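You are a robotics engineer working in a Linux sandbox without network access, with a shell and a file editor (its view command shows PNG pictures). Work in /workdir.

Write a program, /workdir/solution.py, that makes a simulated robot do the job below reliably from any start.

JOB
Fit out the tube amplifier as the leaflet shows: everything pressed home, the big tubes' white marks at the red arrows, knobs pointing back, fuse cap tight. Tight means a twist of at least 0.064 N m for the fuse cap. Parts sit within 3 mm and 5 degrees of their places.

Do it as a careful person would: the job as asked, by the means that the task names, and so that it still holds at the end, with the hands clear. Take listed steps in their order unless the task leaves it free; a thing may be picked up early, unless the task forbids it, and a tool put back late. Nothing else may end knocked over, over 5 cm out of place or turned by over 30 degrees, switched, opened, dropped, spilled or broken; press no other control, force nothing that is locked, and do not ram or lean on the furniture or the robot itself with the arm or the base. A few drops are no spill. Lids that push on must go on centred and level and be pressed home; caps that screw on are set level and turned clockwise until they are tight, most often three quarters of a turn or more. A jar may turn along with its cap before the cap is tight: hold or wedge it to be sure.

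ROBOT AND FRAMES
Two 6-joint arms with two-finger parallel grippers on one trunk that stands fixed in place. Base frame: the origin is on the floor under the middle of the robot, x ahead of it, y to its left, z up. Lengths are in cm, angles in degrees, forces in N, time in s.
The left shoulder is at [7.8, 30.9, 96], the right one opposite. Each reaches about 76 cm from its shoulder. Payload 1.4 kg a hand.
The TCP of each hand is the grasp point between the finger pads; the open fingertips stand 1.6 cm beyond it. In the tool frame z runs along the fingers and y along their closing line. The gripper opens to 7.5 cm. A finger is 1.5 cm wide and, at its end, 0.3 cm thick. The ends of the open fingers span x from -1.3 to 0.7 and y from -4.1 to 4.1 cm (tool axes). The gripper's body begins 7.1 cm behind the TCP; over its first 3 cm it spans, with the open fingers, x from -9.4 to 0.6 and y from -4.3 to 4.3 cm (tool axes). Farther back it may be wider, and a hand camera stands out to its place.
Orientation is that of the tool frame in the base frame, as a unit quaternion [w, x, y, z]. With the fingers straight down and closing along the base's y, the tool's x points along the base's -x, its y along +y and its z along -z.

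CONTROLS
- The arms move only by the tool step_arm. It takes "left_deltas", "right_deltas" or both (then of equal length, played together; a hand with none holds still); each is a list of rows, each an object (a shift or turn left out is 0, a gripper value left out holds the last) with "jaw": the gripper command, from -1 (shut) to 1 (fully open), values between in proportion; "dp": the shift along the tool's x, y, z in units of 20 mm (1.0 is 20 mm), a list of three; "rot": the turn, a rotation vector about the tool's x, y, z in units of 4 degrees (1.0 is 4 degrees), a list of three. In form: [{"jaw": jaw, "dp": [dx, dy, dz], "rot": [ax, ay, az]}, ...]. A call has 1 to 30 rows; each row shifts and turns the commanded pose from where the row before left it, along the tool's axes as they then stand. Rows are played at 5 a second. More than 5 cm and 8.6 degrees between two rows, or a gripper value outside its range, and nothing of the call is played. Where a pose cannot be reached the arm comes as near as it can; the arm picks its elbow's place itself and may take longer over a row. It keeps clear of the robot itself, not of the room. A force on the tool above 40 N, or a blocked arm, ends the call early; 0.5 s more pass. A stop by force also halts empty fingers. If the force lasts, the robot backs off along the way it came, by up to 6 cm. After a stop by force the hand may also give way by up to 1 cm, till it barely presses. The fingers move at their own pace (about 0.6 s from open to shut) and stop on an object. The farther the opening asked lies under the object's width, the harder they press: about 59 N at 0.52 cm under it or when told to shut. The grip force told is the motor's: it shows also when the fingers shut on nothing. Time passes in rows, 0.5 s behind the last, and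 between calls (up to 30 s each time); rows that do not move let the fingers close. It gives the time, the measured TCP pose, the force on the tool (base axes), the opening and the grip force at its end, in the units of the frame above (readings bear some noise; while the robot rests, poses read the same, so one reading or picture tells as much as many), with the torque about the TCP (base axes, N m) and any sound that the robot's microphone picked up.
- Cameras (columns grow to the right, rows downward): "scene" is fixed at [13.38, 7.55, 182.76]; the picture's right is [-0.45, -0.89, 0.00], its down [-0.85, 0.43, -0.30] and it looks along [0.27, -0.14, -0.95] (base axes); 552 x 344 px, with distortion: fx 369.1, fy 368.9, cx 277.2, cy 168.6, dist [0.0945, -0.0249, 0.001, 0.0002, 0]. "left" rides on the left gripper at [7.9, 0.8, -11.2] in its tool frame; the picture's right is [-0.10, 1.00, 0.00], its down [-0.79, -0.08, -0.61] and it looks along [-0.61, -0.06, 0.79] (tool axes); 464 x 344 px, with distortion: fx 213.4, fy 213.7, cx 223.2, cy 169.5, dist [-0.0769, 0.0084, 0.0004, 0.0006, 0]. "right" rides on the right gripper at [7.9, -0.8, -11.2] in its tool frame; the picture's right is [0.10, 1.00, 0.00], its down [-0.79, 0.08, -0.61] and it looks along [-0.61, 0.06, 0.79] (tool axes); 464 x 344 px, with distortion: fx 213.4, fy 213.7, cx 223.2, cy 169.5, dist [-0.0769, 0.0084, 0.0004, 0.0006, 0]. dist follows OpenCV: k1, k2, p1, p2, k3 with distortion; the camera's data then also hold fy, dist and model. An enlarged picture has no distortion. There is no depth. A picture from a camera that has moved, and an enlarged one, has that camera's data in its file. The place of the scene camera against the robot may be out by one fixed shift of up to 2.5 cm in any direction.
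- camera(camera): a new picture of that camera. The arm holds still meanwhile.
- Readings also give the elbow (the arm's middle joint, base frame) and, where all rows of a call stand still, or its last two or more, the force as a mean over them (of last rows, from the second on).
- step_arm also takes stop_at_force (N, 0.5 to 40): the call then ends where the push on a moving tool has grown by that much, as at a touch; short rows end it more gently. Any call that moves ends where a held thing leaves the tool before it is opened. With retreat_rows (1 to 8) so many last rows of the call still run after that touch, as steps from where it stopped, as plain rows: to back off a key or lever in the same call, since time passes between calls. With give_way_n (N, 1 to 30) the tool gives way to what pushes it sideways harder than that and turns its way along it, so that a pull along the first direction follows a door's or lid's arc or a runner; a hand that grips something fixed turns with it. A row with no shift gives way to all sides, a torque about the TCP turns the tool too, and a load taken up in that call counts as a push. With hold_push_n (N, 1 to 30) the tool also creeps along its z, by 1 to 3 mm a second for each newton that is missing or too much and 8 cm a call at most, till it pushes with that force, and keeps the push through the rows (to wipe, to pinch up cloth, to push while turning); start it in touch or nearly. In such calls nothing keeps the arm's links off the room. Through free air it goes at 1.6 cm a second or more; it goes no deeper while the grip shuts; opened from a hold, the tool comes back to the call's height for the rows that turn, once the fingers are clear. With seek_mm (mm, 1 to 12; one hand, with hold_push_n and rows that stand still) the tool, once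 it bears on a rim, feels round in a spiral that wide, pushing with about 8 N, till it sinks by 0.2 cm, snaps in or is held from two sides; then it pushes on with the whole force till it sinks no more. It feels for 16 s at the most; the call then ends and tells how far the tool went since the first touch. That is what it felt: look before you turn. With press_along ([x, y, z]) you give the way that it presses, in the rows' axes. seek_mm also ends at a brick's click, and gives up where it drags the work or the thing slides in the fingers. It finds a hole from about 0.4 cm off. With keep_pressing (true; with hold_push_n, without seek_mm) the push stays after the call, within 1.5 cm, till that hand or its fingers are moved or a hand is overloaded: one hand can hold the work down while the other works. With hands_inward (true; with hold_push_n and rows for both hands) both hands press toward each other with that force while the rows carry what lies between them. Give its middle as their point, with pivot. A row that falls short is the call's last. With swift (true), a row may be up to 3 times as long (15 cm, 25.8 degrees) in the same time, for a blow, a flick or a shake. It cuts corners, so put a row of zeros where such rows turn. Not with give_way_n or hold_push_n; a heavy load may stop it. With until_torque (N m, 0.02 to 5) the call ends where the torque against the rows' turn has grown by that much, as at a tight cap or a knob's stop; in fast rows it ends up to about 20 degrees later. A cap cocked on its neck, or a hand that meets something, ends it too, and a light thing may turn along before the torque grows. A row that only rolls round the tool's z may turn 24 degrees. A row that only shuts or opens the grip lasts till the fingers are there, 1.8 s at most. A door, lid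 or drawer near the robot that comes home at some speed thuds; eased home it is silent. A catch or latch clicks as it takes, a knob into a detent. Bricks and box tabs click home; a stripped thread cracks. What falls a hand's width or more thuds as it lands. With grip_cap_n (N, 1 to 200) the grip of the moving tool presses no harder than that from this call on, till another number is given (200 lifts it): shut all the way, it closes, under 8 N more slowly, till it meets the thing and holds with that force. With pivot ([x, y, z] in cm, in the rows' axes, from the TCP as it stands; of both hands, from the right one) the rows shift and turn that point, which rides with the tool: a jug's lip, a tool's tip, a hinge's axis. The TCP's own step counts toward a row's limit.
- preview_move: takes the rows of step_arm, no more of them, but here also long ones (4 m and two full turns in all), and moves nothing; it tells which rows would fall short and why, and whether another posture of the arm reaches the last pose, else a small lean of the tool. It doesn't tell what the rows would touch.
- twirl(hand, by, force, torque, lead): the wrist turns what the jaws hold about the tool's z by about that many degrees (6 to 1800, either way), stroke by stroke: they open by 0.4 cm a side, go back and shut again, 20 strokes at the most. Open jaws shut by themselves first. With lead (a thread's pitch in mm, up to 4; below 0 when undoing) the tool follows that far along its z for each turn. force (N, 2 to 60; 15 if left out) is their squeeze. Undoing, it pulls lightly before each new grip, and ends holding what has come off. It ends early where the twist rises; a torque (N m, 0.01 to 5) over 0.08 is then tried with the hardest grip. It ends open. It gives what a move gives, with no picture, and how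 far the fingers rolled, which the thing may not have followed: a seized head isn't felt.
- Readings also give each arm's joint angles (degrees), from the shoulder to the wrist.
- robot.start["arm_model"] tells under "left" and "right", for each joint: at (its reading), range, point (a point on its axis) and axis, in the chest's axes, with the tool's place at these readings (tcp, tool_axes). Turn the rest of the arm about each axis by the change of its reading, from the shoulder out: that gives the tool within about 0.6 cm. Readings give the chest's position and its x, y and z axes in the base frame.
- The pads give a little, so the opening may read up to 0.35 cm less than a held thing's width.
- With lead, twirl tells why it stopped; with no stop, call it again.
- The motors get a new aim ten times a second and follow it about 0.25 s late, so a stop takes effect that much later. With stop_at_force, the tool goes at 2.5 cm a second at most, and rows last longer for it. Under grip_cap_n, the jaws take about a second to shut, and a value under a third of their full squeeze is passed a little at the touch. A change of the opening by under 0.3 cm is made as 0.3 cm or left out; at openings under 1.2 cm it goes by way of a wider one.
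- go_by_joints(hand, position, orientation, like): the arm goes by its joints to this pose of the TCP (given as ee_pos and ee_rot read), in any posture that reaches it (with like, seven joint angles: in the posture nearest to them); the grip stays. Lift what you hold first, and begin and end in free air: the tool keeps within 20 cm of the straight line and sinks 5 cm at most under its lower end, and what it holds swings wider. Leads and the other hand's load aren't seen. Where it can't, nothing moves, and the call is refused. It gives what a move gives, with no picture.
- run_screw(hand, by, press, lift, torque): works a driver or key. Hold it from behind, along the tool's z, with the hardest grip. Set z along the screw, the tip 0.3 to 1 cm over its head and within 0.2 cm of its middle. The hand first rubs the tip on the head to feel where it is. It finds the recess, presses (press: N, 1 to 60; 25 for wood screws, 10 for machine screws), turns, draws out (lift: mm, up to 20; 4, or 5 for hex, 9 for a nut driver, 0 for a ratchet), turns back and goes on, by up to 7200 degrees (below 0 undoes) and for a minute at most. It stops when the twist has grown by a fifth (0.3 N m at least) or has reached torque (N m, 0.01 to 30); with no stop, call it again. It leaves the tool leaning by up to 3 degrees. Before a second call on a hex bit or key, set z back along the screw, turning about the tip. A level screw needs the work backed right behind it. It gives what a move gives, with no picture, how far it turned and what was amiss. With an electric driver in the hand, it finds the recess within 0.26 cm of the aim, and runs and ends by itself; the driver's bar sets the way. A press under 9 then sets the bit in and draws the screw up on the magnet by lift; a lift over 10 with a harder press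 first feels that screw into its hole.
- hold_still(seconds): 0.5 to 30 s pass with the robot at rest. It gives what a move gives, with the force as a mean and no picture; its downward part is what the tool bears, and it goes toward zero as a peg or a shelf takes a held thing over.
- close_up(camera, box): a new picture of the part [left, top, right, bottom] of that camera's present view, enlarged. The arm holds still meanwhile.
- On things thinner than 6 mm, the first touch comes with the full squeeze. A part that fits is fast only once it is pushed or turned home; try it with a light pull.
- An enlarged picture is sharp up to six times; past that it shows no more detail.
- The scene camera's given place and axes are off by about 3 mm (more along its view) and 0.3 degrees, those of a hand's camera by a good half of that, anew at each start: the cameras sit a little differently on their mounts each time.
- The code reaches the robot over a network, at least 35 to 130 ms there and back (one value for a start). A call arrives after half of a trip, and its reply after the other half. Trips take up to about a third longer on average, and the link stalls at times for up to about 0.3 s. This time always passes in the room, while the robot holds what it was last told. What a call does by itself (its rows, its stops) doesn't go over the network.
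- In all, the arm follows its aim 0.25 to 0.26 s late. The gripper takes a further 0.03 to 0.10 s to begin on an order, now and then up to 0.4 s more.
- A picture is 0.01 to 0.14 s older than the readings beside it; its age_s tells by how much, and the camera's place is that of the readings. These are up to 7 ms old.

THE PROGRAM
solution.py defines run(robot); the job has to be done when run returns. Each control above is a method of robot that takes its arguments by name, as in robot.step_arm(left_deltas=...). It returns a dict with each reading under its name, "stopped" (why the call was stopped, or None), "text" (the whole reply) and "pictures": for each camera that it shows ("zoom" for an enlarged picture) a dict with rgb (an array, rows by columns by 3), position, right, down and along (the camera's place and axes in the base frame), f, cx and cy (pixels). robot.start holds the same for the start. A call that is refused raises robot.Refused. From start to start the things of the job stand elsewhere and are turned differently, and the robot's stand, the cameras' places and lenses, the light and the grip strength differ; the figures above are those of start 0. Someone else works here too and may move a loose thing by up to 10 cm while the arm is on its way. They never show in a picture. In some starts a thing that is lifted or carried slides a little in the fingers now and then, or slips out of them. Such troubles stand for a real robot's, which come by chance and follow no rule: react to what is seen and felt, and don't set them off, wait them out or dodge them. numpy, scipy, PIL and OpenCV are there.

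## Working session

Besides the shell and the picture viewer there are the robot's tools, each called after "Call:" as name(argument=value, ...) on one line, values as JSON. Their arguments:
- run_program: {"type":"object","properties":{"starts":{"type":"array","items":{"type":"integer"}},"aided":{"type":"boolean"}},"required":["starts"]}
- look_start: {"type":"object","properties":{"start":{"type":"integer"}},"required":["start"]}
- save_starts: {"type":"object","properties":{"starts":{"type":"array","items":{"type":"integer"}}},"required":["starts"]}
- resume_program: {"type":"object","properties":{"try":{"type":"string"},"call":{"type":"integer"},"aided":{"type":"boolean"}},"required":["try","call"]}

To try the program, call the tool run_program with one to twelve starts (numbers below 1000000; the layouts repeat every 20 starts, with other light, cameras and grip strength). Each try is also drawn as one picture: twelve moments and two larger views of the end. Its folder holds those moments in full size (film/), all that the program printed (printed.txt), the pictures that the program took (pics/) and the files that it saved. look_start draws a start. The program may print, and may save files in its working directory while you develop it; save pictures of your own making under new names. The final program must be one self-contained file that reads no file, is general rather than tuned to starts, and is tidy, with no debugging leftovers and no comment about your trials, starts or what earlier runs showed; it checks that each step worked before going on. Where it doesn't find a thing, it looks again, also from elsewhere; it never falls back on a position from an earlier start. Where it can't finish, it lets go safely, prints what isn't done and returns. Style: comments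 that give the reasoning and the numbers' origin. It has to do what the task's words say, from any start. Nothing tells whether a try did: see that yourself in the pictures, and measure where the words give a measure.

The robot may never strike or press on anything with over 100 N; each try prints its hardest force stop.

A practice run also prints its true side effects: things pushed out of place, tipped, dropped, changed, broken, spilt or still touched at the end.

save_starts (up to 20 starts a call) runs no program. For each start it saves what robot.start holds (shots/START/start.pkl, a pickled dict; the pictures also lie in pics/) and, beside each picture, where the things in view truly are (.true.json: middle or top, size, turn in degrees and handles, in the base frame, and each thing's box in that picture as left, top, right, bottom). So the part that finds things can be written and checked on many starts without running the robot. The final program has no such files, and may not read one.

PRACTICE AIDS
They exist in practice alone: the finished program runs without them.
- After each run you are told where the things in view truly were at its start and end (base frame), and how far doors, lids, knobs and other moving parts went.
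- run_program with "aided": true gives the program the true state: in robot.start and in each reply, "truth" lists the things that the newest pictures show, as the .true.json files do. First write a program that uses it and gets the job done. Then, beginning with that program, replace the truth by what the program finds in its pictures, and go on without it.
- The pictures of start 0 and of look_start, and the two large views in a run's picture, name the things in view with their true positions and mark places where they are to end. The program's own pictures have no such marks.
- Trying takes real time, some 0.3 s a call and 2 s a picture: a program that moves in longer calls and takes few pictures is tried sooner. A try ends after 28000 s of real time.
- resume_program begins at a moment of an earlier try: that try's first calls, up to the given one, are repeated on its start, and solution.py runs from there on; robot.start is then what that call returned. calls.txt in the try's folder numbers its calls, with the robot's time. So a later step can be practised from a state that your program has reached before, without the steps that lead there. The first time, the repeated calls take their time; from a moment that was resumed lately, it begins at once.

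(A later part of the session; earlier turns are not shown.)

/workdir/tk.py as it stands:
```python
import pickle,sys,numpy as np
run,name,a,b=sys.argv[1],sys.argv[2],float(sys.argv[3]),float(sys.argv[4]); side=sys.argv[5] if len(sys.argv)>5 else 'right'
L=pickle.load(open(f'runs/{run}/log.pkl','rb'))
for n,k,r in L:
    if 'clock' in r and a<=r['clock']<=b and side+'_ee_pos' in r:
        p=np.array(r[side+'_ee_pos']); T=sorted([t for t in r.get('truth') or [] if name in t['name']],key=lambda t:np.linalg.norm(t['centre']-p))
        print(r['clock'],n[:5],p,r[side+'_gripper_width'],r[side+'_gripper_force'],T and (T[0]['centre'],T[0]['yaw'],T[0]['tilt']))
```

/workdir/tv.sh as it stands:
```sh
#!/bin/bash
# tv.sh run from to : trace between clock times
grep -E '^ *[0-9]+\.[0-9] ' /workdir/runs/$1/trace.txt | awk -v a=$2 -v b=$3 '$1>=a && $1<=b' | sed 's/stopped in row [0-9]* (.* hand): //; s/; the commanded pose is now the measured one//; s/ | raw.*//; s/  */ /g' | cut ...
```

Call:
run_program(starts=[52,53,54,55,56,57,58,59,60,61,62,63], aided=true)

```text
start 52: the program ran to its end; ended at 1133 s after 764 calls; force stops 0; side effects: none; picture: runs/042_start52/film.png
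truly, at the start (base frame, cm): rectifier tube middle [53.0, 30.0, 79.6], turned -55.0 degrees; output tube middle [45.5, 22.5, 80.7], turned -140.0 degrees; output tube middle [45.5, 30.0, 80.7], turned -70.0 degrees; driver tube middle [59.5, -21.5, 78.6], turned -90.0 degrees; driver tube middle [59.5, -26.7, 78.6], turned -90.0 degrees; driver tube middle [59.5, -31.9, 78.6], turned -90.0 degrees; tube shield middle [52.0, -21.1, 78.4], turned -90.0 degrees; tube shield middle [52.0, -26.7, 78.4], turned -90.0 degrees; tube shield middle [52.0, -32.3, 78.4], turned -90.0 degrees; fuse cap middle [60.0, 24.0, 76.6], turned -90.0 degrees; pointer knob middle [43.7, -12.8, 76.4], turned -65.0 degrees; pointer knob middle [43.7, -18.6, 76.4], turned -130.0 degrees; pointer knob middle [43.7, -24.4, 76.4], turned -25.0 degrees
truly, at the end (base frame, cm): rectifier tube middle [58.0, 13.0, 84.5], turned -89.0 degrees; output tube middle [58.0, 6.5, 85.6], turned -91.0 degrees; output tube middle [58.0, 0.0, 85.6], turned -90.0 degrees; tube shield middle [58.0, -12.5, 83.4], turned -90.0 degrees; tube shield middle [58.0, -6.5, 83.4], turned -90.0 degrees; tube shield middle [64.0, -12.5, 83.4], turned -88.0 degrees; fuse cap middle [51.4, 13.0, 83.0], turned -89.0 degrees; pointer knob middle [51.4, -1.0, 81.7], turned -91.0 degrees; pointer knob middle [51.4, 4.5, 81.7], turned -90.0 degrees; pointer knob middle [51.4, -12.0, 81.7], turned -91.0 degrees; pointer knob middle [51.4, -6.5, 81.7], turned -90.0 degrees
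All parts are home and the fuse cap is tight.

start 53: the program ran to its end; ended at 794 s after 741 calls; force stops 0; side effects: none; picture: runs/042_start53/film.png
truly, at the start (base frame, cm): rectifier tube middle [53.0, 30.0, 79.6], turned -55.0 degrees; output tube middle [45.5, 22.5, 80.7], turned -140.0 degrees; output tube middle [45.5, 30.0, 80.7], turned -70.0 degrees; driver tube middle [59.5, -21.5, 78.6], turned -90.0 degrees; driver tube middle [59.5, -26.7, 78.6], turned -90.0 degrees; driver tube middle [59.5, -31.9, 78.6], turned -90.0 degrees; tube shield middle [52.0, -21.1, 78.4], turned -90.0 degrees; tube shield middle [52.0, -26.7, 78.4], turned -90.0 degrees; tube shield middle [52.0, -32.3, 78.4], turned -90.0 degrees; fuse cap middle [60.0, 24.0, 76.6], turned -90.0 degrees; pointer knob middle [43.7, -12.8, 76.4], turned -65.0 degrees; pointer knob middle [43.7, -18.6, 76.4], turned -130.0 degrees; pointer knob middle [43.7, -24.4, 76.4], turned -25.0 degrees; pointer knob middle [43.7, -30.2, 76.4], turned -105.0 degrees; amplifier kit board middle [55.0, 0.0, 75.7], turned -90.0 degrees; amplifier chassis middle [58.0, 0.0, 81.2], turned -90.0 degrees
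truly, at the end (base frame, cm): cartridge fuse middle [53.5, 21.5, 77.0], turned -90.0 degrees; rectifier tube middle [58.0, 13.0, 84.5], turned -89.0 degrees; output tube middle [58.0, 6.5, 85.6], turned -91.0 degrees; output tube middle [58.0, 0.0, 85.6], turned -91.0 degrees; driver tube middle [58.0, -12.5, 83.3], turned -88.0 degrees; tube shield middle [50.4, -24.2, 76.7], turned -40.0 degrees; tube shield middle [58.0, -6.5, 83.4], turned -92.0 degrees; tube shield middle [64.0, -12.5, 83.4], turned -89.0 degrees; fuse cap middle [60.0, 24.0, 76.6], turned -90.0 degrees; pointer knob middle [43.7, -12.8, 76.4], turned -65.0 degrees; pointer knob middle [43.7, -18.6, 76.4], turned -130.0 degrees; pointer knob middle [43.7, -24.4, 76.4], turned -25.0 degrees; pointer knob middle [43.7, -30.2, 76.4], turned -105.0 degrees
Stopped: no shield could be taken to its place. Not fitted: shield, fuse, fuse cap, knob, knob, knob, knob.

start 54: the program ran to its end; ended at 887 s after 882 calls; force stops 0; side effects: none; picture: runs/042_start54/film.png
truly, at the start (base frame, cm): rectifier tube middle [53.0, 30.0, 79.6], turned -55.0 degrees; output tube middle [45.5, 22.5, 80.7], turned -140.0 degrees; output tube middle [45.5, 30.0, 80.7], turned -70.0 degrees; driver tube middle [59.5, -21.5, 78.6], turned -90.0 degrees; driver tube middle [59.5, -26.7, 78.6], turned -90.0 degrees; driver tube middle [59.5, -31.9, 78.6], turned -90.0 degrees; tube shield middle [52.0, -21.1, 78.4], turned -90.0 degrees; tube shield middle [52.0, -26.7, 78.4], turned -90.0 degrees; tube shield middle [52.0, -32.3, 78.4], turned -90.0 degrees; fuse cap middle [60.0, 24.0, 76.6], turned -90.0 degrees; pointer knob middle [43.7, -12.8, 76.4], turned -65.0 degrees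; pointer knob middle [43.7, -18.6, 76.4], turned -130.0 degrees; pointer knob middle [43.7, -24.4, 76.4], turned -25.0 degrees
truly, at the end (base frame, cm): cartridge fuse middle [53.5, 21.5, 77.0], turned -90.0 degrees; rectifier tube middle [58.0, 13.0, 84.5], turned -90.0 degrees; output tube middle [58.0, 6.5, 85.6], turned -91.0 degrees; output tube middle [58.0, 0.0, 85.6], turned -90.0 degrees; driver tube middle [58.0, -12.5, 83.3], turned -89.0 degrees; tube shield middle [58.0, -6.5, 83.4], turned -90.0 degrees; tube shield middle [50.2, -29.9, 76.7], turned -30.0 degrees; tube shield middle [64.0, -12.5, 83.4], turned -83.0 degrees; fuse cap middle [60.0, 24.0, 76.6], turned -90.0 degrees; pointer knob middle [43.7, -12.8, 76.4], turned -65.0 degrees; pointer knob middle [43.7, -18.6, 76.4], turned -130.0 degrees; pointer knob middle [43.7, -24.4, 76.4], turned -25.0 degrees; pointer knob middle [43.7, -30.2, 76.4], turned -105.0 degrees
Stopped: no shield could be taken to its place. Not fitted: shield, fuse, fuse cap, knob, knob, knob, knob.

start 55: the program ran to its end; ended at 1187 s after 808 calls; force stops 0; side effects: none; picture: runs/042_start55/film.png
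truly, at the start (base frame, cm): rectifier tube middle [53.0, 30.0, 79.6], turned -55.0 degrees; output tube middle [45.5, 22.5, 80.7], turned -140.0 degrees; output tube middle [45.5, 30.0, 80.7], turned -70.0 degrees; driver tube middle [59.5, -21.5, 78.6], turned -90.0 degrees; driver tube middle [59.5, -26.7, 78.6], turned -90.0 degrees; driver tube middle [59.5, -31.9, 78.6], turned -90.0 degrees; tube shield middle [52.0, -21.1, 78.4], turned -90.0 degrees; tube shield middle [52.0, -26.7, 78.4], turned -90.0 degrees; tube shield middle [52.0, -32.3, 78.4], turned -90.0 degrees; fuse cap middle [60.0, 24.0, 76.6], turned -90.0 degrees; pointer knob middle [43.7, -12.8, 76.4], turned -65.0 degrees; pointer knob middle [43.7, -18.6, 76.4], turned -130.0 degrees; pointer knob middle [43.7, -24.4, 76.4], turned -25.0 degrees; pointer knob middle [43.7, -30.2, 76.4], turned -105.0 degrees; amplifier kit board middle [55.0, 0.0, 75.7], turned -90.0 degrees; amplifier chassis middle [58.0, 0.0, 81.2], turned -90.0 degrees
truly, at the end (base frame, cm): rectifier tube middle [58.1, 13.0, 84.5], turned -89.0 degrees; output tube middle [58.1, 6.5, 85.6], turned -91.0 degrees; output tube middle [58.1, 0.0, 85.6], turned -90.0 degrees; tube shield middle [58.1, -12.5, 83.4], turned -91.0 degrees; tube shield middle [58.1, -6.5, 83.4], turned -91.0 degrees; tube shield middle [64.1, -12.5, 83.4], turned -88.0 degrees; fuse cap middle [51.5, 13.0, 83.0], turned -90.0 degrees; pointer knob middle [51.5, 4.5, 81.7], turned -89.0 degrees; pointer knob middle [51.5, -12.0, 81.7], turned -89.0 degrees; pointer knob middle [51.5, -1.0, 81.7], turned -90.0 degrees; pointer knob middle [51.5, -6.5, 81.7], turned -89.0 degrees
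All parts are home and the fuse cap is tight.

start 56: the program ran to its end; ended at 1162 s after 794 calls; force stops 0; side effects: none; picture: runs/042_start56/film.png
truly, at the start (base frame, cm): cartridge fuse middle [53.5, 21.5, 77.0], turned -90.0 degrees; rectifier tube middle [53.0, 30.0, 79.6], turned -55.0 degrees; output tube middle [45.5, 22.5, 80.7], turned -140.0 degrees; driver tube middle [59.5, -21.5, 78.6], turned -90.0 degrees; driver tube middle [59.5, -26.7, 78.6], turned -90.0 degrees; driver tube middle [59.5, -31.9, 78.6], turned -90.0 degrees; tube shield middle [52.0, -21.1, 78.4], turned -90.0 degrees; tube shield middle [52.0, -26.7, 78.4], turned -90.0 degrees; tube shield middle [52.0, -32.3, 78.4], turned -90.0 degrees; fuse cap middle [60.0, 24.0, 76.6], turned -90.0 degrees; pointer knob middle [43.7, -12.8, 76.4], turned -65.0 degrees; pointer knob middle [43.7, -18.6, 76.4], turned -130.0 degrees; pointer knob middle [43.7, -24.4, 76.4], turned -25.0 degrees; pointer knob middle [43.7, -30.2, 76.4], turned -105.0 degrees
truly, at the end (base frame, cm): rectifier tube middle [58.1, 13.0, 84.5], turned -89.0 degrees; output tube middle [58.1, 6.5, 85.6], turned -91.0 degrees; output tube middle [58.1, 0.0, 85.6], turned -90.0 degrees; tube shield middle [58.1, -12.5, 83.4], turned -90.0 degrees; tube shield middle [58.1, -6.5, 83.4], turned -89.0 degrees; tube shield middle [64.1, -12.5, 83.4], turned -90.0 degrees; fuse cap middle [51.5, 13.0, 83.0], turned -89.0 degrees; pointer knob middle [51.5, 4.5, 81.7], turned -90.0 degrees; pointer knob middle [51.5, -12.0, 81.7], turned -90.0 degrees; pointer knob middle [51.5, -6.5, 81.7], turned -90.0 degrees; pointer knob middle [51.5, -1.0, 81.7], turned -91.0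 degrees
All parts are home and the fuse cap is tight.

start 57: the program ran to its end; ended at 503 s after 615 calls; force stops 0; side effects: ta rectifier on the floor; picture: runs/042_start57/film.png
truly, at the start (base frame, cm): rectifier tube middle [53.0, 30.0, 79.6], turned -55.0 degrees; output tube middle [45.5, 22.5, 80.7], turned -140.0 degrees; output tube middle [45.5, 30.0, 80.7], turned -70.0 degrees; driver tube middle [59.5, -21.5, 78.6], turned -90.0 degrees; driver tube middle [59.5, -26.7, 78.6], turned -90.0 degrees; driver tube middle [59.5, -31.9, 78.6], turned -90.0 degrees; tube shield middle [52.0, -21.1, 78.4], turned -90.0 degrees; tube shield middle [52.0, -26.7, 78.4], turned -90.0 degrees; tube shield middle [52.0, -32.3, 78.4], turned -90.0 degrees; fuse cap middle [60.0, 24.0, 76.6], turned -90.0 degrees; pointer knob middle [43.7, -12.8, 76.4], turned -65.0 degrees; pointer knob middle [43.7, -18.6, 76.4], turned -130.0 degrees; pointer knob middle [43.7, -24.4, 76.4], turned -25.0 degrees; pointer knob middle [43.7, -30.2, 76.4], turned -105.0 degrees
truly, at the end (base frame, cm): cartridge fuse middle [53.5, 21.5, 77.0], turned -90.0 degrees; output tube middle [58.0, 6.5, 85.6], turned -90.0 degrees; output tube middle [58.0, 0.0, 85.6], turned -91.0 degrees; driver tube middle [59.5, -21.5, 78.6], turned -90.0 degrees; driver tube middle [59.5, -26.7, 78.6], turned -90.0 degrees; driver tube middle [59.5, -31.9, 78.6], turned -90.0 degrees; tube shield middle [52.0, -21.1, 78.4], turned -90.0 degrees; tube shield middle [52.0, -26.7, 78.4], turned -90.0 degrees; tube shield middle [52.0, -32.3, 78.4], turned -90.0 degrees; fuse cap middle [60.0, 24.0, 76.6], turned -90.0 degrees; pointer knob middle [43.7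, -12.8, 76.4], turned -65.0 degrees; pointer knob middle [43.7, -18.6, 76.4], turned -130.0 degrees; pointer knob middle [43.7, -24.4, 76.4], turned -25.0 degrees; pointer knob middle [43.7, -30.2, 76.4], turned -105.0 degrees
Stopped: no rectifier tube could be taken to its place. Not fitted: rectifier tube, driver tube, driver tube, driver tube, shield, shield, shield, fuse, fuse cap, knob, knob, knob, knob.

start 58: the program ran to its end; ended at 1136 s after 803 calls; force stops 0; side effects: none; picture: runs/042_start58/film.png
truly, at the start (base frame, cm): cartridge fuse middle [53.5, 21.5, 77.0], turned -90.0 degrees; rectifier tube middle [53.0, 30.0, 79.6], turned -55.0 degrees; output tube middle [45.5, 22.5, 80.7], turned -140.0 degrees; output tube middle [45.5, 30.0, 80.7], turned -70.0 degrees; driver tube middle [59.5, -21.5, 78.6], turned -90.0 degrees; driver tube middle [59.5, -26.7, 78.6], turned -90.0 degrees; driver tube middle [59.5, -31.9, 78.6], turned -90.0 degrees; tube shield middle [52.0, -21.1, 78.4], turned -90.0 degrees; tube shield middle [52.0, -26.7, 78.4], turned -90.0 degrees; tube shield middle [52.0, -32.3, 78.4], turned -90.0 degrees; fuse cap middle [60.0, 24.0, 76.6], turned -90.0 degrees; pointer knob middle [43.7, -12.8, 76.4], turned -65.0 degrees; pointer knob middle [43.7, -18.6, 76.4], turned -130.0 degrees; pointer knob middle [43.7, -24.4, 76.4], turned -25.0 degrees; pointer knob middle [43.7, -30.2, 76.4], turned -105.0 degrees; amplifier kit board middle [55.0, 0.0, 75.7], turned -90.0 degrees
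truly, at the end (base frame, cm): rectifier tube middle [58.1, 13.0, 84.5], turned -90.0 degrees; output tube middle [58.1, 6.5, 85.6], turned -91.0 degrees; output tube middle [58.1, 0.0, 85.6], turned -91.0 degrees; tube shield middle [58.1, -12.5, 83.4], turned -90.0 degrees; tube shield middle [58.1, -6.5, 83.4], turned -90.0 degrees; tube shield middle [64.1, -12.5, 83.4], turned -90.0 degrees; fuse cap middle [51.5, 13.0, 83.0], turned -89.0 degrees; pointer knob middle [51.5, -12.0, 81.7], turned -90.0 degrees; pointer knob middle [51.5, -1.0, 81.7], turned -90.0 degrees; pointer knob middle [51.5, 4.5, 81.7], turned -91.0 degrees; pointer knob middle [51.5, -6.5, 81.7], turned -90.0 degrees
All parts are home and the fuse cap is tight.

start 59: the program ran to its end; ended at 1103 s after 788 calls; force stops 0; side effects: none; picture: runs/042_start59/film.png
truly, at the start (base frame, cm): rectifier tube middle [53.0, 30.0, 79.6], turned -55.0 degrees; output tube middle [45.5, 22.5, 80.7], turned -140.0 degrees; output tube middle [45.5, 30.0, 80.7], turned -70.0 degrees; driver tube middle [59.5, -21.5, 78.6], turned -90.0 degrees; driver tube middle [59.5, -26.7, 78.6], turned -90.0 degrees; driver tube middle [59.5, -31.9, 78.6], turned -90.0 degrees; tube shield middle [52.0, -21.1, 78.4], turned -90.0 degrees; tube shield middle [52.0, -26.7, 78.4], turned -90.0 degrees; tube shield middle [52.0, -32.3, 78.4], turned -90.0 degrees; fuse cap middle [60.0, 24.0, 76.6], turned -90.0 degrees; pointer knob middle [43.7, -12.8, 76.4], turned -65.0 degrees; pointer knob middle [43.7, -18.6, 76.4], turned -130.0 degrees; pointer knob middle [43.7, -24.4, 76.4], turned -25.0 degrees; pointer knob middle [43.7, -30.2, 76.4], turned -105.0 degrees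; amplifier kit board middle [55.0, 0.0, 75.7], turned -90.0 degrees; amplifier chassis middle [58.0, 0.0, 81.2], turned -90.0 degrees
truly, at the end (base frame, cm): rectifier tube middle [58.1, 13.0, 84.5], turned -90.0 degrees; output tube middle [58.1, 6.5, 85.6], turned -90.0 degrees; output tube middle [58.1, 0.0, 85.6], turned -91.0 degrees; tube shield middle [58.1, -12.5, 83.4], turned -90.0 degrees; tube shield middle [58.1, -6.5, 83.4], turned -90.0 degrees; tube shield middle [64.1, -12.5, 83.4], turned -90.0 degrees; fuse cap middle [51.5, 13.0, 83.0], turned -89.0 degrees; pointer knob middle [51.5, -6.5, 81.7], turned -91.0 degrees; pointer knob middle [51.5, 4.5, 81.7], turned -90.0 degrees; pointer knob middle [51.5, -12.0, 81.7], turned -90.0 degrees; pointer knob middle [51.5, -1.0, 81.7], turned -90.0 degrees
All parts are home and the fuse cap is tight.

start 60: the program ran to its end; ended at 1107 s after 759 calls; force stops 0; side effects: none; picture: runs/042_start60/film.png
truly, at the start (base frame, cm): cartridge fuse middle [53.5, 21.5, 77.0], turned -90.0 degrees; rectifier tube middle [53.0, 30.0, 79.6], turned -55.0 degrees; output tube middle [45.5, 22.5, 80.7], turned -140.0 degrees; driver tube middle [59.5, -21.5, 78.6], turned -90.0 degrees; driver tube middle [59.5, -26.7, 78.6], turned -90.0 degrees; driver tube middle [59.5, -31.9, 78.6], turned -90.0 degrees; tube shield middle [52.0, -21.1, 78.4], turned -90.0 degrees; tube shield middle [52.0, -26.7, 78.4], turned -90.0 degrees; tube shield middle [52.0, -32.3, 78.4], turned -90.0 degrees; fuse cap middle [60.0, 24.0, 76.6], turned -90.0 degrees; pointer knob middle [43.7, -12.8, 76.4], turned -65.0 degrees; pointer knob middle [43.7, -18.6, 76.4], turned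 -130.0 degrees; pointer knob middle [43.7, -24.4, 76.4], turned -25.0 degrees; pointer knob middle [43.7, -30.2, 76.4], turned -105.0 degrees
truly, at the end (base frame, cm): rectifier tube middle [58.1, 13.0, 84.5], turned -89.0 degrees; output tube middle [58.1, 6.5, 85.6], turned -91.0 degrees; output tube middle [58.1, 0.0, 85.6], turned -91.0 degrees; tube shield middle [58.1, -12.5, 83.4], turned -90.0 degrees; tube shield middle [58.1, -6.5, 83.4], turned -89.0 degrees; tube shield middle [64.1, -12.5, 83.4], turned -89.0 degrees; fuse cap middle [51.5, 13.0, 83.0], turned -89.0 degrees; pointer knob middle [51.5, 4.5, 81.7], turned -90.0 degrees; pointer knob middle [51.5, -12.0, 81.7], turned -90.0 degrees; pointer knob middle [51.5, -1.0, 81.7], turned -89.0 degrees; pointer knob middle [51.5, -6.5, 81.7], turned -90.0 degrees
All parts are home and the fuse cap is tight.

start 61: the program ran to its end; ended at 1106 s after 780 calls; force stops 0; side effects: none; picture: runs/042_start61/film.png
truly, at the start (base frame, cm): cartridge fuse middle [53.5, 21.5, 77.0], turned -90.0 degrees; rectifier tube middle [53.0, 30.0, 79.6], turned -55.0 degrees; output tube middle [45.5, 22.5, 80.7], turned -140.0 degrees; output tube middle [45.5, 30.0, 80.7], turned -70.0 degrees; driver tube middle [59.5, -21.5, 78.6], turned -90.0 degrees; driver tube middle [59.5, -26.7, 78.6], turned -90.0 degrees; driver tube middle [59.5, -31.9, 78.6], turned -90.0 degrees; tube shield middle [52.0, -21.1, 78.4], turned -90.0 degrees; tube shield middle [52.0, -26.7, 78.4], turned -90.0 degrees; tube shield middle [52.0, -32.3, 78.4], turned -90.0 degrees; fuse cap middle [60.0, 24.0, 76.6], turned -90.0 degrees; pointer knob middle [43.7, -12.8, 76.4],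 turned -65.0 degrees; pointer knob middle [43.7, -18.6, 76.4], turned -130.0 degrees; pointer knob middle [43.7, -24.4, 76.4], turned -25.0 degrees; pointer knob middle [43.7, -30.2, 76.4], turned -105.0 degrees; amplifier kit board middle [55.0, 0.0, 75.7], turned -90.0 degrees
truly, at the end (base frame, cm): rectifier tube middle [58.0, 13.0, 84.5], turned -89.0 degrees; output tube middle [58.0, 6.5, 85.6], turned -90.0 degrees; output tube middle [58.0, 0.0, 85.6], turned -90.0 degrees; tube shield middle [58.0, -12.5, 83.4], turned -90.0 degrees; tube shield middle [58.0, -6.5, 83.4], turned -90.0 degrees; tube shield middle [64.0, -12.5, 83.4], turned -89.0 degrees; fuse cap middle [51.4, 13.0, 83.0], turned -91.0 degrees; pointer knob middle [51.4, 4.5, 81.7], turned -89.0 degrees; pointer knob middle [51.4, -6.5, 81.7], turned -90.0 degrees; pointer knob middle [51.4, -12.0, 81.7], turned -90.0 degrees; pointer knob middle [51.4, -1.0, 81.7], turned -90.0 degrees
All parts are home and the fuse cap is tight.

start 62: the program ran to its end; ended at 1078 s after 758 calls; force stops 0; side effects: none; picture: runs/042_start62/film.png
truly, at the start (base frame, cm): rectifier tube middle [53.0, 30.0, 79.6], turned -55.0 degrees; output tube middle [45.5, 22.5, 80.7], turned -140.0 degrees; output tube middle [45.5, 30.0, 80.7], turned -70.0 degrees; driver tube middle [59.5, -21.5, 78.6], turned -90.0 degrees; driver tube middle [59.5, -26.7, 78.6], turned -90.0 degrees; driver tube middle [59.5, -31.9, 78.6], turned -90.0 degrees; tube shield middle [52.0, -21.1, 78.4], turned -90.0 degrees; tube shield middle [52.0, -26.7, 78.4], turned -90.0 degrees; tube shield middle [52.0, -32.3, 78.4], turned -90.0 degrees; fuse cap middle [60.0, 24.0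, 76.6], turned -90.0 degrees; pointer knob middle [43.7, -12.8, 76.4], turned -65.0 degrees; pointer knob middle [43.7, -18.6, 76.4], turned -130.0 degrees; pointer knob middle [43.7, -24.4, 76.4], turned -25.0 degrees; pointer knob middle [43.7, -30.2, 76.4], turned -105.0 degrees; amplifier kit board middle [55.0, 0.0, 75.7], turned -90.0 degrees; amplifier chassis middle [58.0, 0.0, 81.2], turned -90.0 degrees
truly, at the end (base frame, cm): rectifier tube middle [58.1, 13.0, 84.5], turned -89.0 degrees; output tube middle [58.1, 6.5, 85.6], turned -91.0 degrees; output tube middle [58.1, 0.0, 85.6], turned -90.0 degrees; tube shield middle [58.1, -12.5, 83.4], turned -89.0 degrees; tube shield middle [58.1, -6.5, 83.4], turned -90.0 degrees; tube shield middle [64.1, -12.5, 83.4], turned -89.0 degrees; fuse cap middle [51.5, 13.0, 83.0], turned -89.0 degrees; pointer knob middle [51.5, 4.5, 81.7], turned -89.0 degrees; pointer knob middle [51.5, -12.0, 81.7], turned -90.0 degrees; pointer knob middle [51.5, -1.0, 81.7], turned -90.0 degrees; pointer knob middle [51.5, -6.5, 81.7], turned -90.0 degrees
All parts are home and the fuse cap is tight.

start 63: the program ran to its end; ended at 1074 s after 761 calls; force stops 0; side effects: none; picture: runs/042_start63/film.png
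truly, at the start (base frame, cm): rectifier tube middle [53.0, 30.0, 79.6], turned -55.0 degrees; output tube middle [45.5, 22.5, 80.7], turned -140.0 degrees; output tube middle [45.5, 30.0, 80.7], turned -70.0 degrees; driver tube middle [59.5, -21.5, 78.6], turned -90.0 degrees; driver tube middle [59.5, -26.7, 78.6], turned -90.0 degrees; driver tube middle [59.5, -31.9, 78.6], turned -90.0 degrees; tube shield middle [52.0, -21.1, 78.4], turned -90.0 degrees; tube shield middle [52.0, -26.7, 78.4], turned -90.0 degrees; tube shield middle [52.0, -32.3, 78.4], turned -90.0 degrees; fuse cap middle [60.0, 24.0, 76.6], turned -90.0 degrees; pointer knob middle [43.7, -12.8, 76.4], turned -65.0 degrees; pointer knob middle [43.7, -18.6, 76.4], turned -130.0 degrees; pointer knob middle [43.7, -24.4, 76.4], turned -25.0 degrees; pointer knob middle [43.7, -30.2, 76.4], turned -105.0 degrees
truly, at the end (base frame, cm): rectifier tube middle [58.1, 13.0, 84.5], turned -89.0 degrees; output tube middle [58.1, 6.5, 85.6], turned -91.0 degrees; output tube middle [58.1, 0.0, 85.6], turned -90.0 degrees; tube shield middle [58.1, -12.5, 83.4], turned -90.0 degrees; tube shield middle [58.1, -6.5, 83.4], turned -89.0 degrees; tube shield middle [64.1, -12.5, 83.4], turned -90.0 degrees; fuse cap middle [51.5, 13.0, 83.0], turned -90.0 degrees; pointer knob middle [51.5, 4.5, 81.7], turned -91.0 degrees; pointer knob middle [51.5, -12.0, 81.7], turned -90.0 degrees; pointer knob middle [51.5, -1.0, 81.7], turned -89.0 degrees; pointer knob middle [51.5, -6.5, 81.7], turned -90.0 degrees
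All parts are home and the fuse cap is tight.
```

```bash
cd /workdir
grep -E "TROUB|!!.*(left|slip|thud)|SLID" runs/042_*/trace.txt | cut -c1-190 | sed 's/runs.042_//; s/.trace.txt//' | awk '{k=$1; c[k]++; if (c[k]<=7) print}'
```

```text
start53: 539.4 !! 408 stopped in row 8 (right hand): the held thing left the tool; the commanded pose is now the measured one None 
start53: 539.4 TROUBLE fit the part has slipped out of the fingers
start53: 587.0 TROUBLE fit no shield could be taken to its place
start53: 636.8 TROUBLE fit no shield could be taken to its place
start53: 686.1 TROUBLE fit no shield could be taken to its place
start53: 735.7 TROUBLE fit no shield could be taken to its place
start53: 785.3 TROUBLE fit no shield could be taken to its place
start54: 489.1 !! 379 stopped in row 8 (right hand): the held thing left the tool; the commanded pose is now the measured one None 
start54: 489.1 TROUBLE fit the part has slipped out of the fingers
start54: 634.6 TROUBLE fit no shield could be taken to its place
start54: 683.1 TROUBLE fit no shield could be taken to its place
start54: 731.7 TROUBLE fit no shield could be taken to its place
start54: 781.1 TROUBLE fit no shield could be taken to its place
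start54: 830.4 TROUBLE fit no shield could be taken to its place
start56: 926.5 TROUBLE take the fingers didn't close squarely on the knob
start57: 204.8 !! 185 stopped in row 8 (left hand): the held thing left the tool; the commanded pose is now the measured one None 
start57: 204.8 TROUBLE fit the part has slipped out of the fingers
start57: 206.6 !! 186 None thud 
start57: 260.9 TROUBLE fit no rectifier tube could be taken to its place
start57: 319.8 TROUBLE fit no rectifier tube could be taken to its place
start57: 377.8 TROUBLE fit no rectifier tube could be taken to its place
start57: 435.7 TROUBLE fit no rectifier tube could be taken to its place
start59: 998.8 TROUBLE take the fingers didn't close squarely on the knob
start61: 138.2 watch sh 0.75/264  SLID [5.6, 0.4] M [0.02 6.5  0.39] y-179.7 t3.9 err [-0.1   0.03 -0.06] yaw 0.3 tilt 3 | raw [ 0.   -0.   -0.   -0.   -0.01  0.  ]
start61: 930.9 TROUBLE take a part isn't where it was
```

```bash
cd /workdir && W=170 ./tv.sh 042_start53 520 560 | head -20; python3 tk.py 042_start53 "tube shield" 530 546 right; echo; W=170 ./tv.sh 042_start54 470 500 | head -20; python3 tk.py 042_start54 "tube shield" 480 496 right; echo;  W=170 ./tv.sh 042_start57 190 215 | head; python3 tk.py 042_start57 "rectifier" 195 212 left
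```

```text
 522.8 inspect shield True sh 0.92/117 [0.2] - [-0.01 -6.52 0.03] y-0.1 t0.2 err [-0. -0.02 -0.01] tyaw -92.0 tilt 0
 522.8 ===== shield (0.0, -12.5) call 396
 522.8 choose ('[ -6.01 -21.09 -4.95] y0.0 t0.1', 'right', (50, 40, np.float64(0.0032412670595829414)))
 531.0 RESYNC [-0.26 0.32 -1.22 1.5 -0.1 -0.38]
 531.0 inspect shield True sh 0.92/123 [0.8] - [ -6.02 -21.1 -4.97] y0.0 t0.0 err [-0.02 0. -0.01] tyaw -90.0 tilt 0
 531.0 inspect knob True sh 0.96/94 [1.0] M [-14.33 -18.61 -4.95] y-40.1 t0.1 err [-0.03 -0.01 0.01] yaw -0.1 tilt 0
 535.9 inspect shield True sh 0.89/105 [0.4] - [ -6.02 -21.1 -4.98] y0.0 t0.0 err [-0.02 -0. -0.02] tyaw -90.0 tilt 0
 537.4 taken 2.44 inside [2.78 0.09 3.31]
 539.4 !! 408 the held thing left the tool None 
 539.4 TROUBLE fit the part has slipped out of the fingers
 539.4 RECOVER
 541.0 aim [-5.84 -8.61 -1.43] F [-0.2 0.3 0.2]
 542.6 ===== shield (0.0, -12.5) call 410
 542.6 survey right ((-13, 20, 15), 0, 10)
 545.9 inspect knob True sh 0.85/78 [1.6] M [-14.33 -24.38 -4.95] y65.1 t0.5 err [-0.03 0.02 0.01] yaw 0.1 tilt 0
 545.9 inspect knob True sh 0.90/83 [0.6] M [-14.32 -12.78 -4.93] y24.9 t0.1 err [-0.02 0.01 0.03] yaw -0.1 tilt 0
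 545.9 inspect knob True sh 0.87/80 [1.1] M [-14.34 -30.17 -4.95] y-14.7 t0.8 err [-0.05 0.03 0.01] yaw 0.3 tilt 0
 545.9 inspect knob True sh 0.86/76 [1.1] M [-14.33 -18.58 -4.96] y-40.0 t0.1 err [-0.03 0.01 0. ] yaw -0.0 tilt 0
 545.9 survey right ((-13, 27, 11), 0, 5)
 549.2 inspect knob True sh 0.86/78 [0.5] M [-14.33 -24.38 -4.94] y65.1 t0.5 err [-0.04 0.01 0.02] yaw 0.1 tilt 0
531.0 step_ [ 51.75 -20.73  83.71] 3.74 0.1 ([52.0, -21.1, 78.4], -90.0, 0)
533.5 step_ [ 52.06 -21.08  79.87] 3.74 0.0 ([52.0, -21.1, 78.4], -90.0, 0)
535.9 step_ [ 51.96 -20.96  79.73] 3.74 0.0 ([52.0, -21.1, 78.4], -90.0, 0)
537.4 step_ [ 51.98 -21.01  79.73] 2.44 54.5 ([52.0, -21.1, 78.4], -90.0, 1)
539.4 step_ [ 52.17 -21.08  83.31] 0.0 37.6 ([50.4, -24.2, 76.7], -40.0, 90)
541.0 step_ [ 52.15 -21.05  83.28] 0.0 37.7 ([50.4, -24.2, 76.7], -40.0, 90)
542.6 step_ [ 52.22 -21.11  85.1 ] 0.0 37.3 ([50.4, -24.2, 76.7], -40.0, 90)
545.9 step_ [ 45.2  -19.92  95.15] 7.51 0.1 ([50.4, -24.2, 76.7], -40.0, 90)

 475.4 inspect shield True sh 0.88/113 [0.6] - [ -6.03 -26.69 -4.95] y0.0 t0.0 err [-0.03 0.01 0.01] tyaw -90.0 tilt 0
 475.4 inspect knob True sh 0.94/90 [0.6] M [-14.33 -24.39 -4.94] y64.9 t0.3 err [-0.03 0.01 0.02] yaw -0.1 tilt 0
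 480.2 inspect shield True sh 0.90/102 [0.7] - [ -6.02 -26.7 -4.96] y0.0 t0.0 err [-0.02 0. 0. ] tyaw -90.0 tilt 0
 487.2 taken 2.37 inside [2.77 0.09 3.3 ]
 489.1 !! 379 the held thing left the tool None 
 489.1 TROUBLE fit the part has slipped out of the fingers
 489.1 RECOVER
 490.6 aim [ -6.12 -20.18 -1.58] F [0.1 0.4 0.8]
 492.2 ===== shield (0.0, -6.5) call 381
 492.2 survey right ((-13, 20, 15), 0, 10)
 495.9 inspect knob True sh 0.85/76 [1.0] M [-14.31 -24.36 -4.95] y64.9 t0.3 err [-0.02 0.04 0.01] yaw -0.1 tilt 0
 495.9 inspect shield True sh 0.91/120 [1.0] - [ -6. -21.07 -4.95] y0.0 t0.1 err [-0. 0.03 0.01] tyaw -90.0 tilt 0
 495.9 inspect knob True sh 0.88/80 [0.6] M [-14.3 -12.77 -4.94] y24.9 t0.2 err [-0. 0.02 0.02] yaw -0.1 tilt 0
 495.9 inspect knob True sh 0.85/77 [0.8] M [-14.31 -18.57 -4.95] y-40.2 t0.2 err [-0.01 0.03 0.01] yaw -0.2 tilt 0
 495.9 inspect knob True sh 0.89/82 [1.2] M [-14.32 -30.15 -4.95] y-14.8 t0.0 err [-0.02 0.05 0.01] yaw 0.2 tilt 0
 495.9 survey right ((-13, 27, 11), 0, 5)
 499.7 inspect knob True sh 0.88/81 [0.9] M [-14.31 -24.36 -4.95] y65.0 t0.4 err [-0.02 0.04 0.01] yaw -0.0 tilt 0
 499.7 inspect shield True sh 0.93/106 [0.3] - [ -5.99 -21.06 -4.95] y0.0 t0.1 err [0. 0.03 0.01] tyaw -90.0 tilt 0
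 499.7 inspect knob True sh 0.89/83 [1.0] M [-14.29 -12.78 -4.93] y24.9 t0.3 err [0. 0.02 0.03] yaw -0.1 tilt 0
 499.7 inspect knob True sh 0.89/84 [0.6] M [-14.3 -18.56 -4.94] y-40.1 t0.2 err [-0. 0.04 0.02] yaw -0.1 tilt 0
480.2 step_ [ 52.04 -26.84  79.94] 3.71 0.0 ([52.0, -26.7, 78.4], -90.0, 0)
483.3 step_ [ 52.16 -26.78  79.86] 3.71 0.0 ([52.0, -26.7, 78.4], -90.0, 0)
486.1 step_ [ 52.15 -26.75  79.76] 3.71 0.0 ([52.0, -26.7, 78.4], -90.0, 0)
487.2 step_ [ 52.15 -26.7   79.76] 2.37 59.4 ([52.1, -26.8, 78.4], -90.0, 0)
489.1 step_ [ 52.08 -26.73  83.24] 0.0 44.8 ([52.0, -21.1, 78.4], -90.0, 0)
490.6 step_ [ 52.07 -26.75  83.16] 0.0 44.5 ([52.0, -21.1, 78.4], -90.0, 0)
492.2 step_ [ 52.04 -26.78  85.01] 0.0 44.0 ([52.0, -21.1, 78.4], -90.0, 0)
495.9 step_ [ 45.07 -19.76  95.37] 7.49 0.0 ([52.0, -21.1, 78.4], -90.0, 0)

 194.8 inspect rectifier tube True sh 0.89/265 [1.3] M [-5. 29.98 -4.71] y-145.3 t0.5 err [-0.04 -0.02 0.05] yaw -0.3 tilt 0
 202.3 taken 3.15 inside [2.86 0.05 3.47]
 204.8 !! 185 the held thing left the tool None 
 204.8 TROUBLE fit the part has slipped out of the fingers
 204.8 RECOVER
 206.6 !! 186 None thud 
 206.6 aim [-5.09 16.98 -1.4 ] F [-0.2 0. -0.5]
 208.2 ===== rectifier tube (0.0, 13.0) call 187
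 208.2 survey left ((-13, 20, 15), 0, 10)
 210.8 inspect fuse True sh 0.84/47 [0.7] - [-4.48 21.51 -4.95] y0.0 t0.3 err [0.01 0.01 0.01] tyaw -90.0 tilt 0
198.3 step_ [53.5  30.15 80.46] 4.3 0.1 ([53.0, 30.0, 79.6], -55.0, 0)
201.1 step_ [53.3  30.01 80.28] 4.3 0.1 ([53.0, 30.0, 79.6], -55.0, 0)
202.3 step_ [53.3  30.03 80.27] 3.15 54.8 ([53.1, 30.0, 79.6], -55.0, 0)
204.8 step_ [53.32 30.08 83.69] 0.0 42.3 ([51.1, 36.1, 76.6], 55.0, 100)
206.6 step_ [53.3  30.03 83.64] 0.0 42.6 ([54.8, 99.2, 1.9], -11.0, 93)
208.2 step_ [53.22 30.06 85.48] 0.0 42.5 ([36.5, 101.0, 1.6], -176.0, 92)
210.8 step_ [45.29 19.91 95.32] 7.5 0.0 ([29.8, 99.5, 1.6], -159.0, 92)
```

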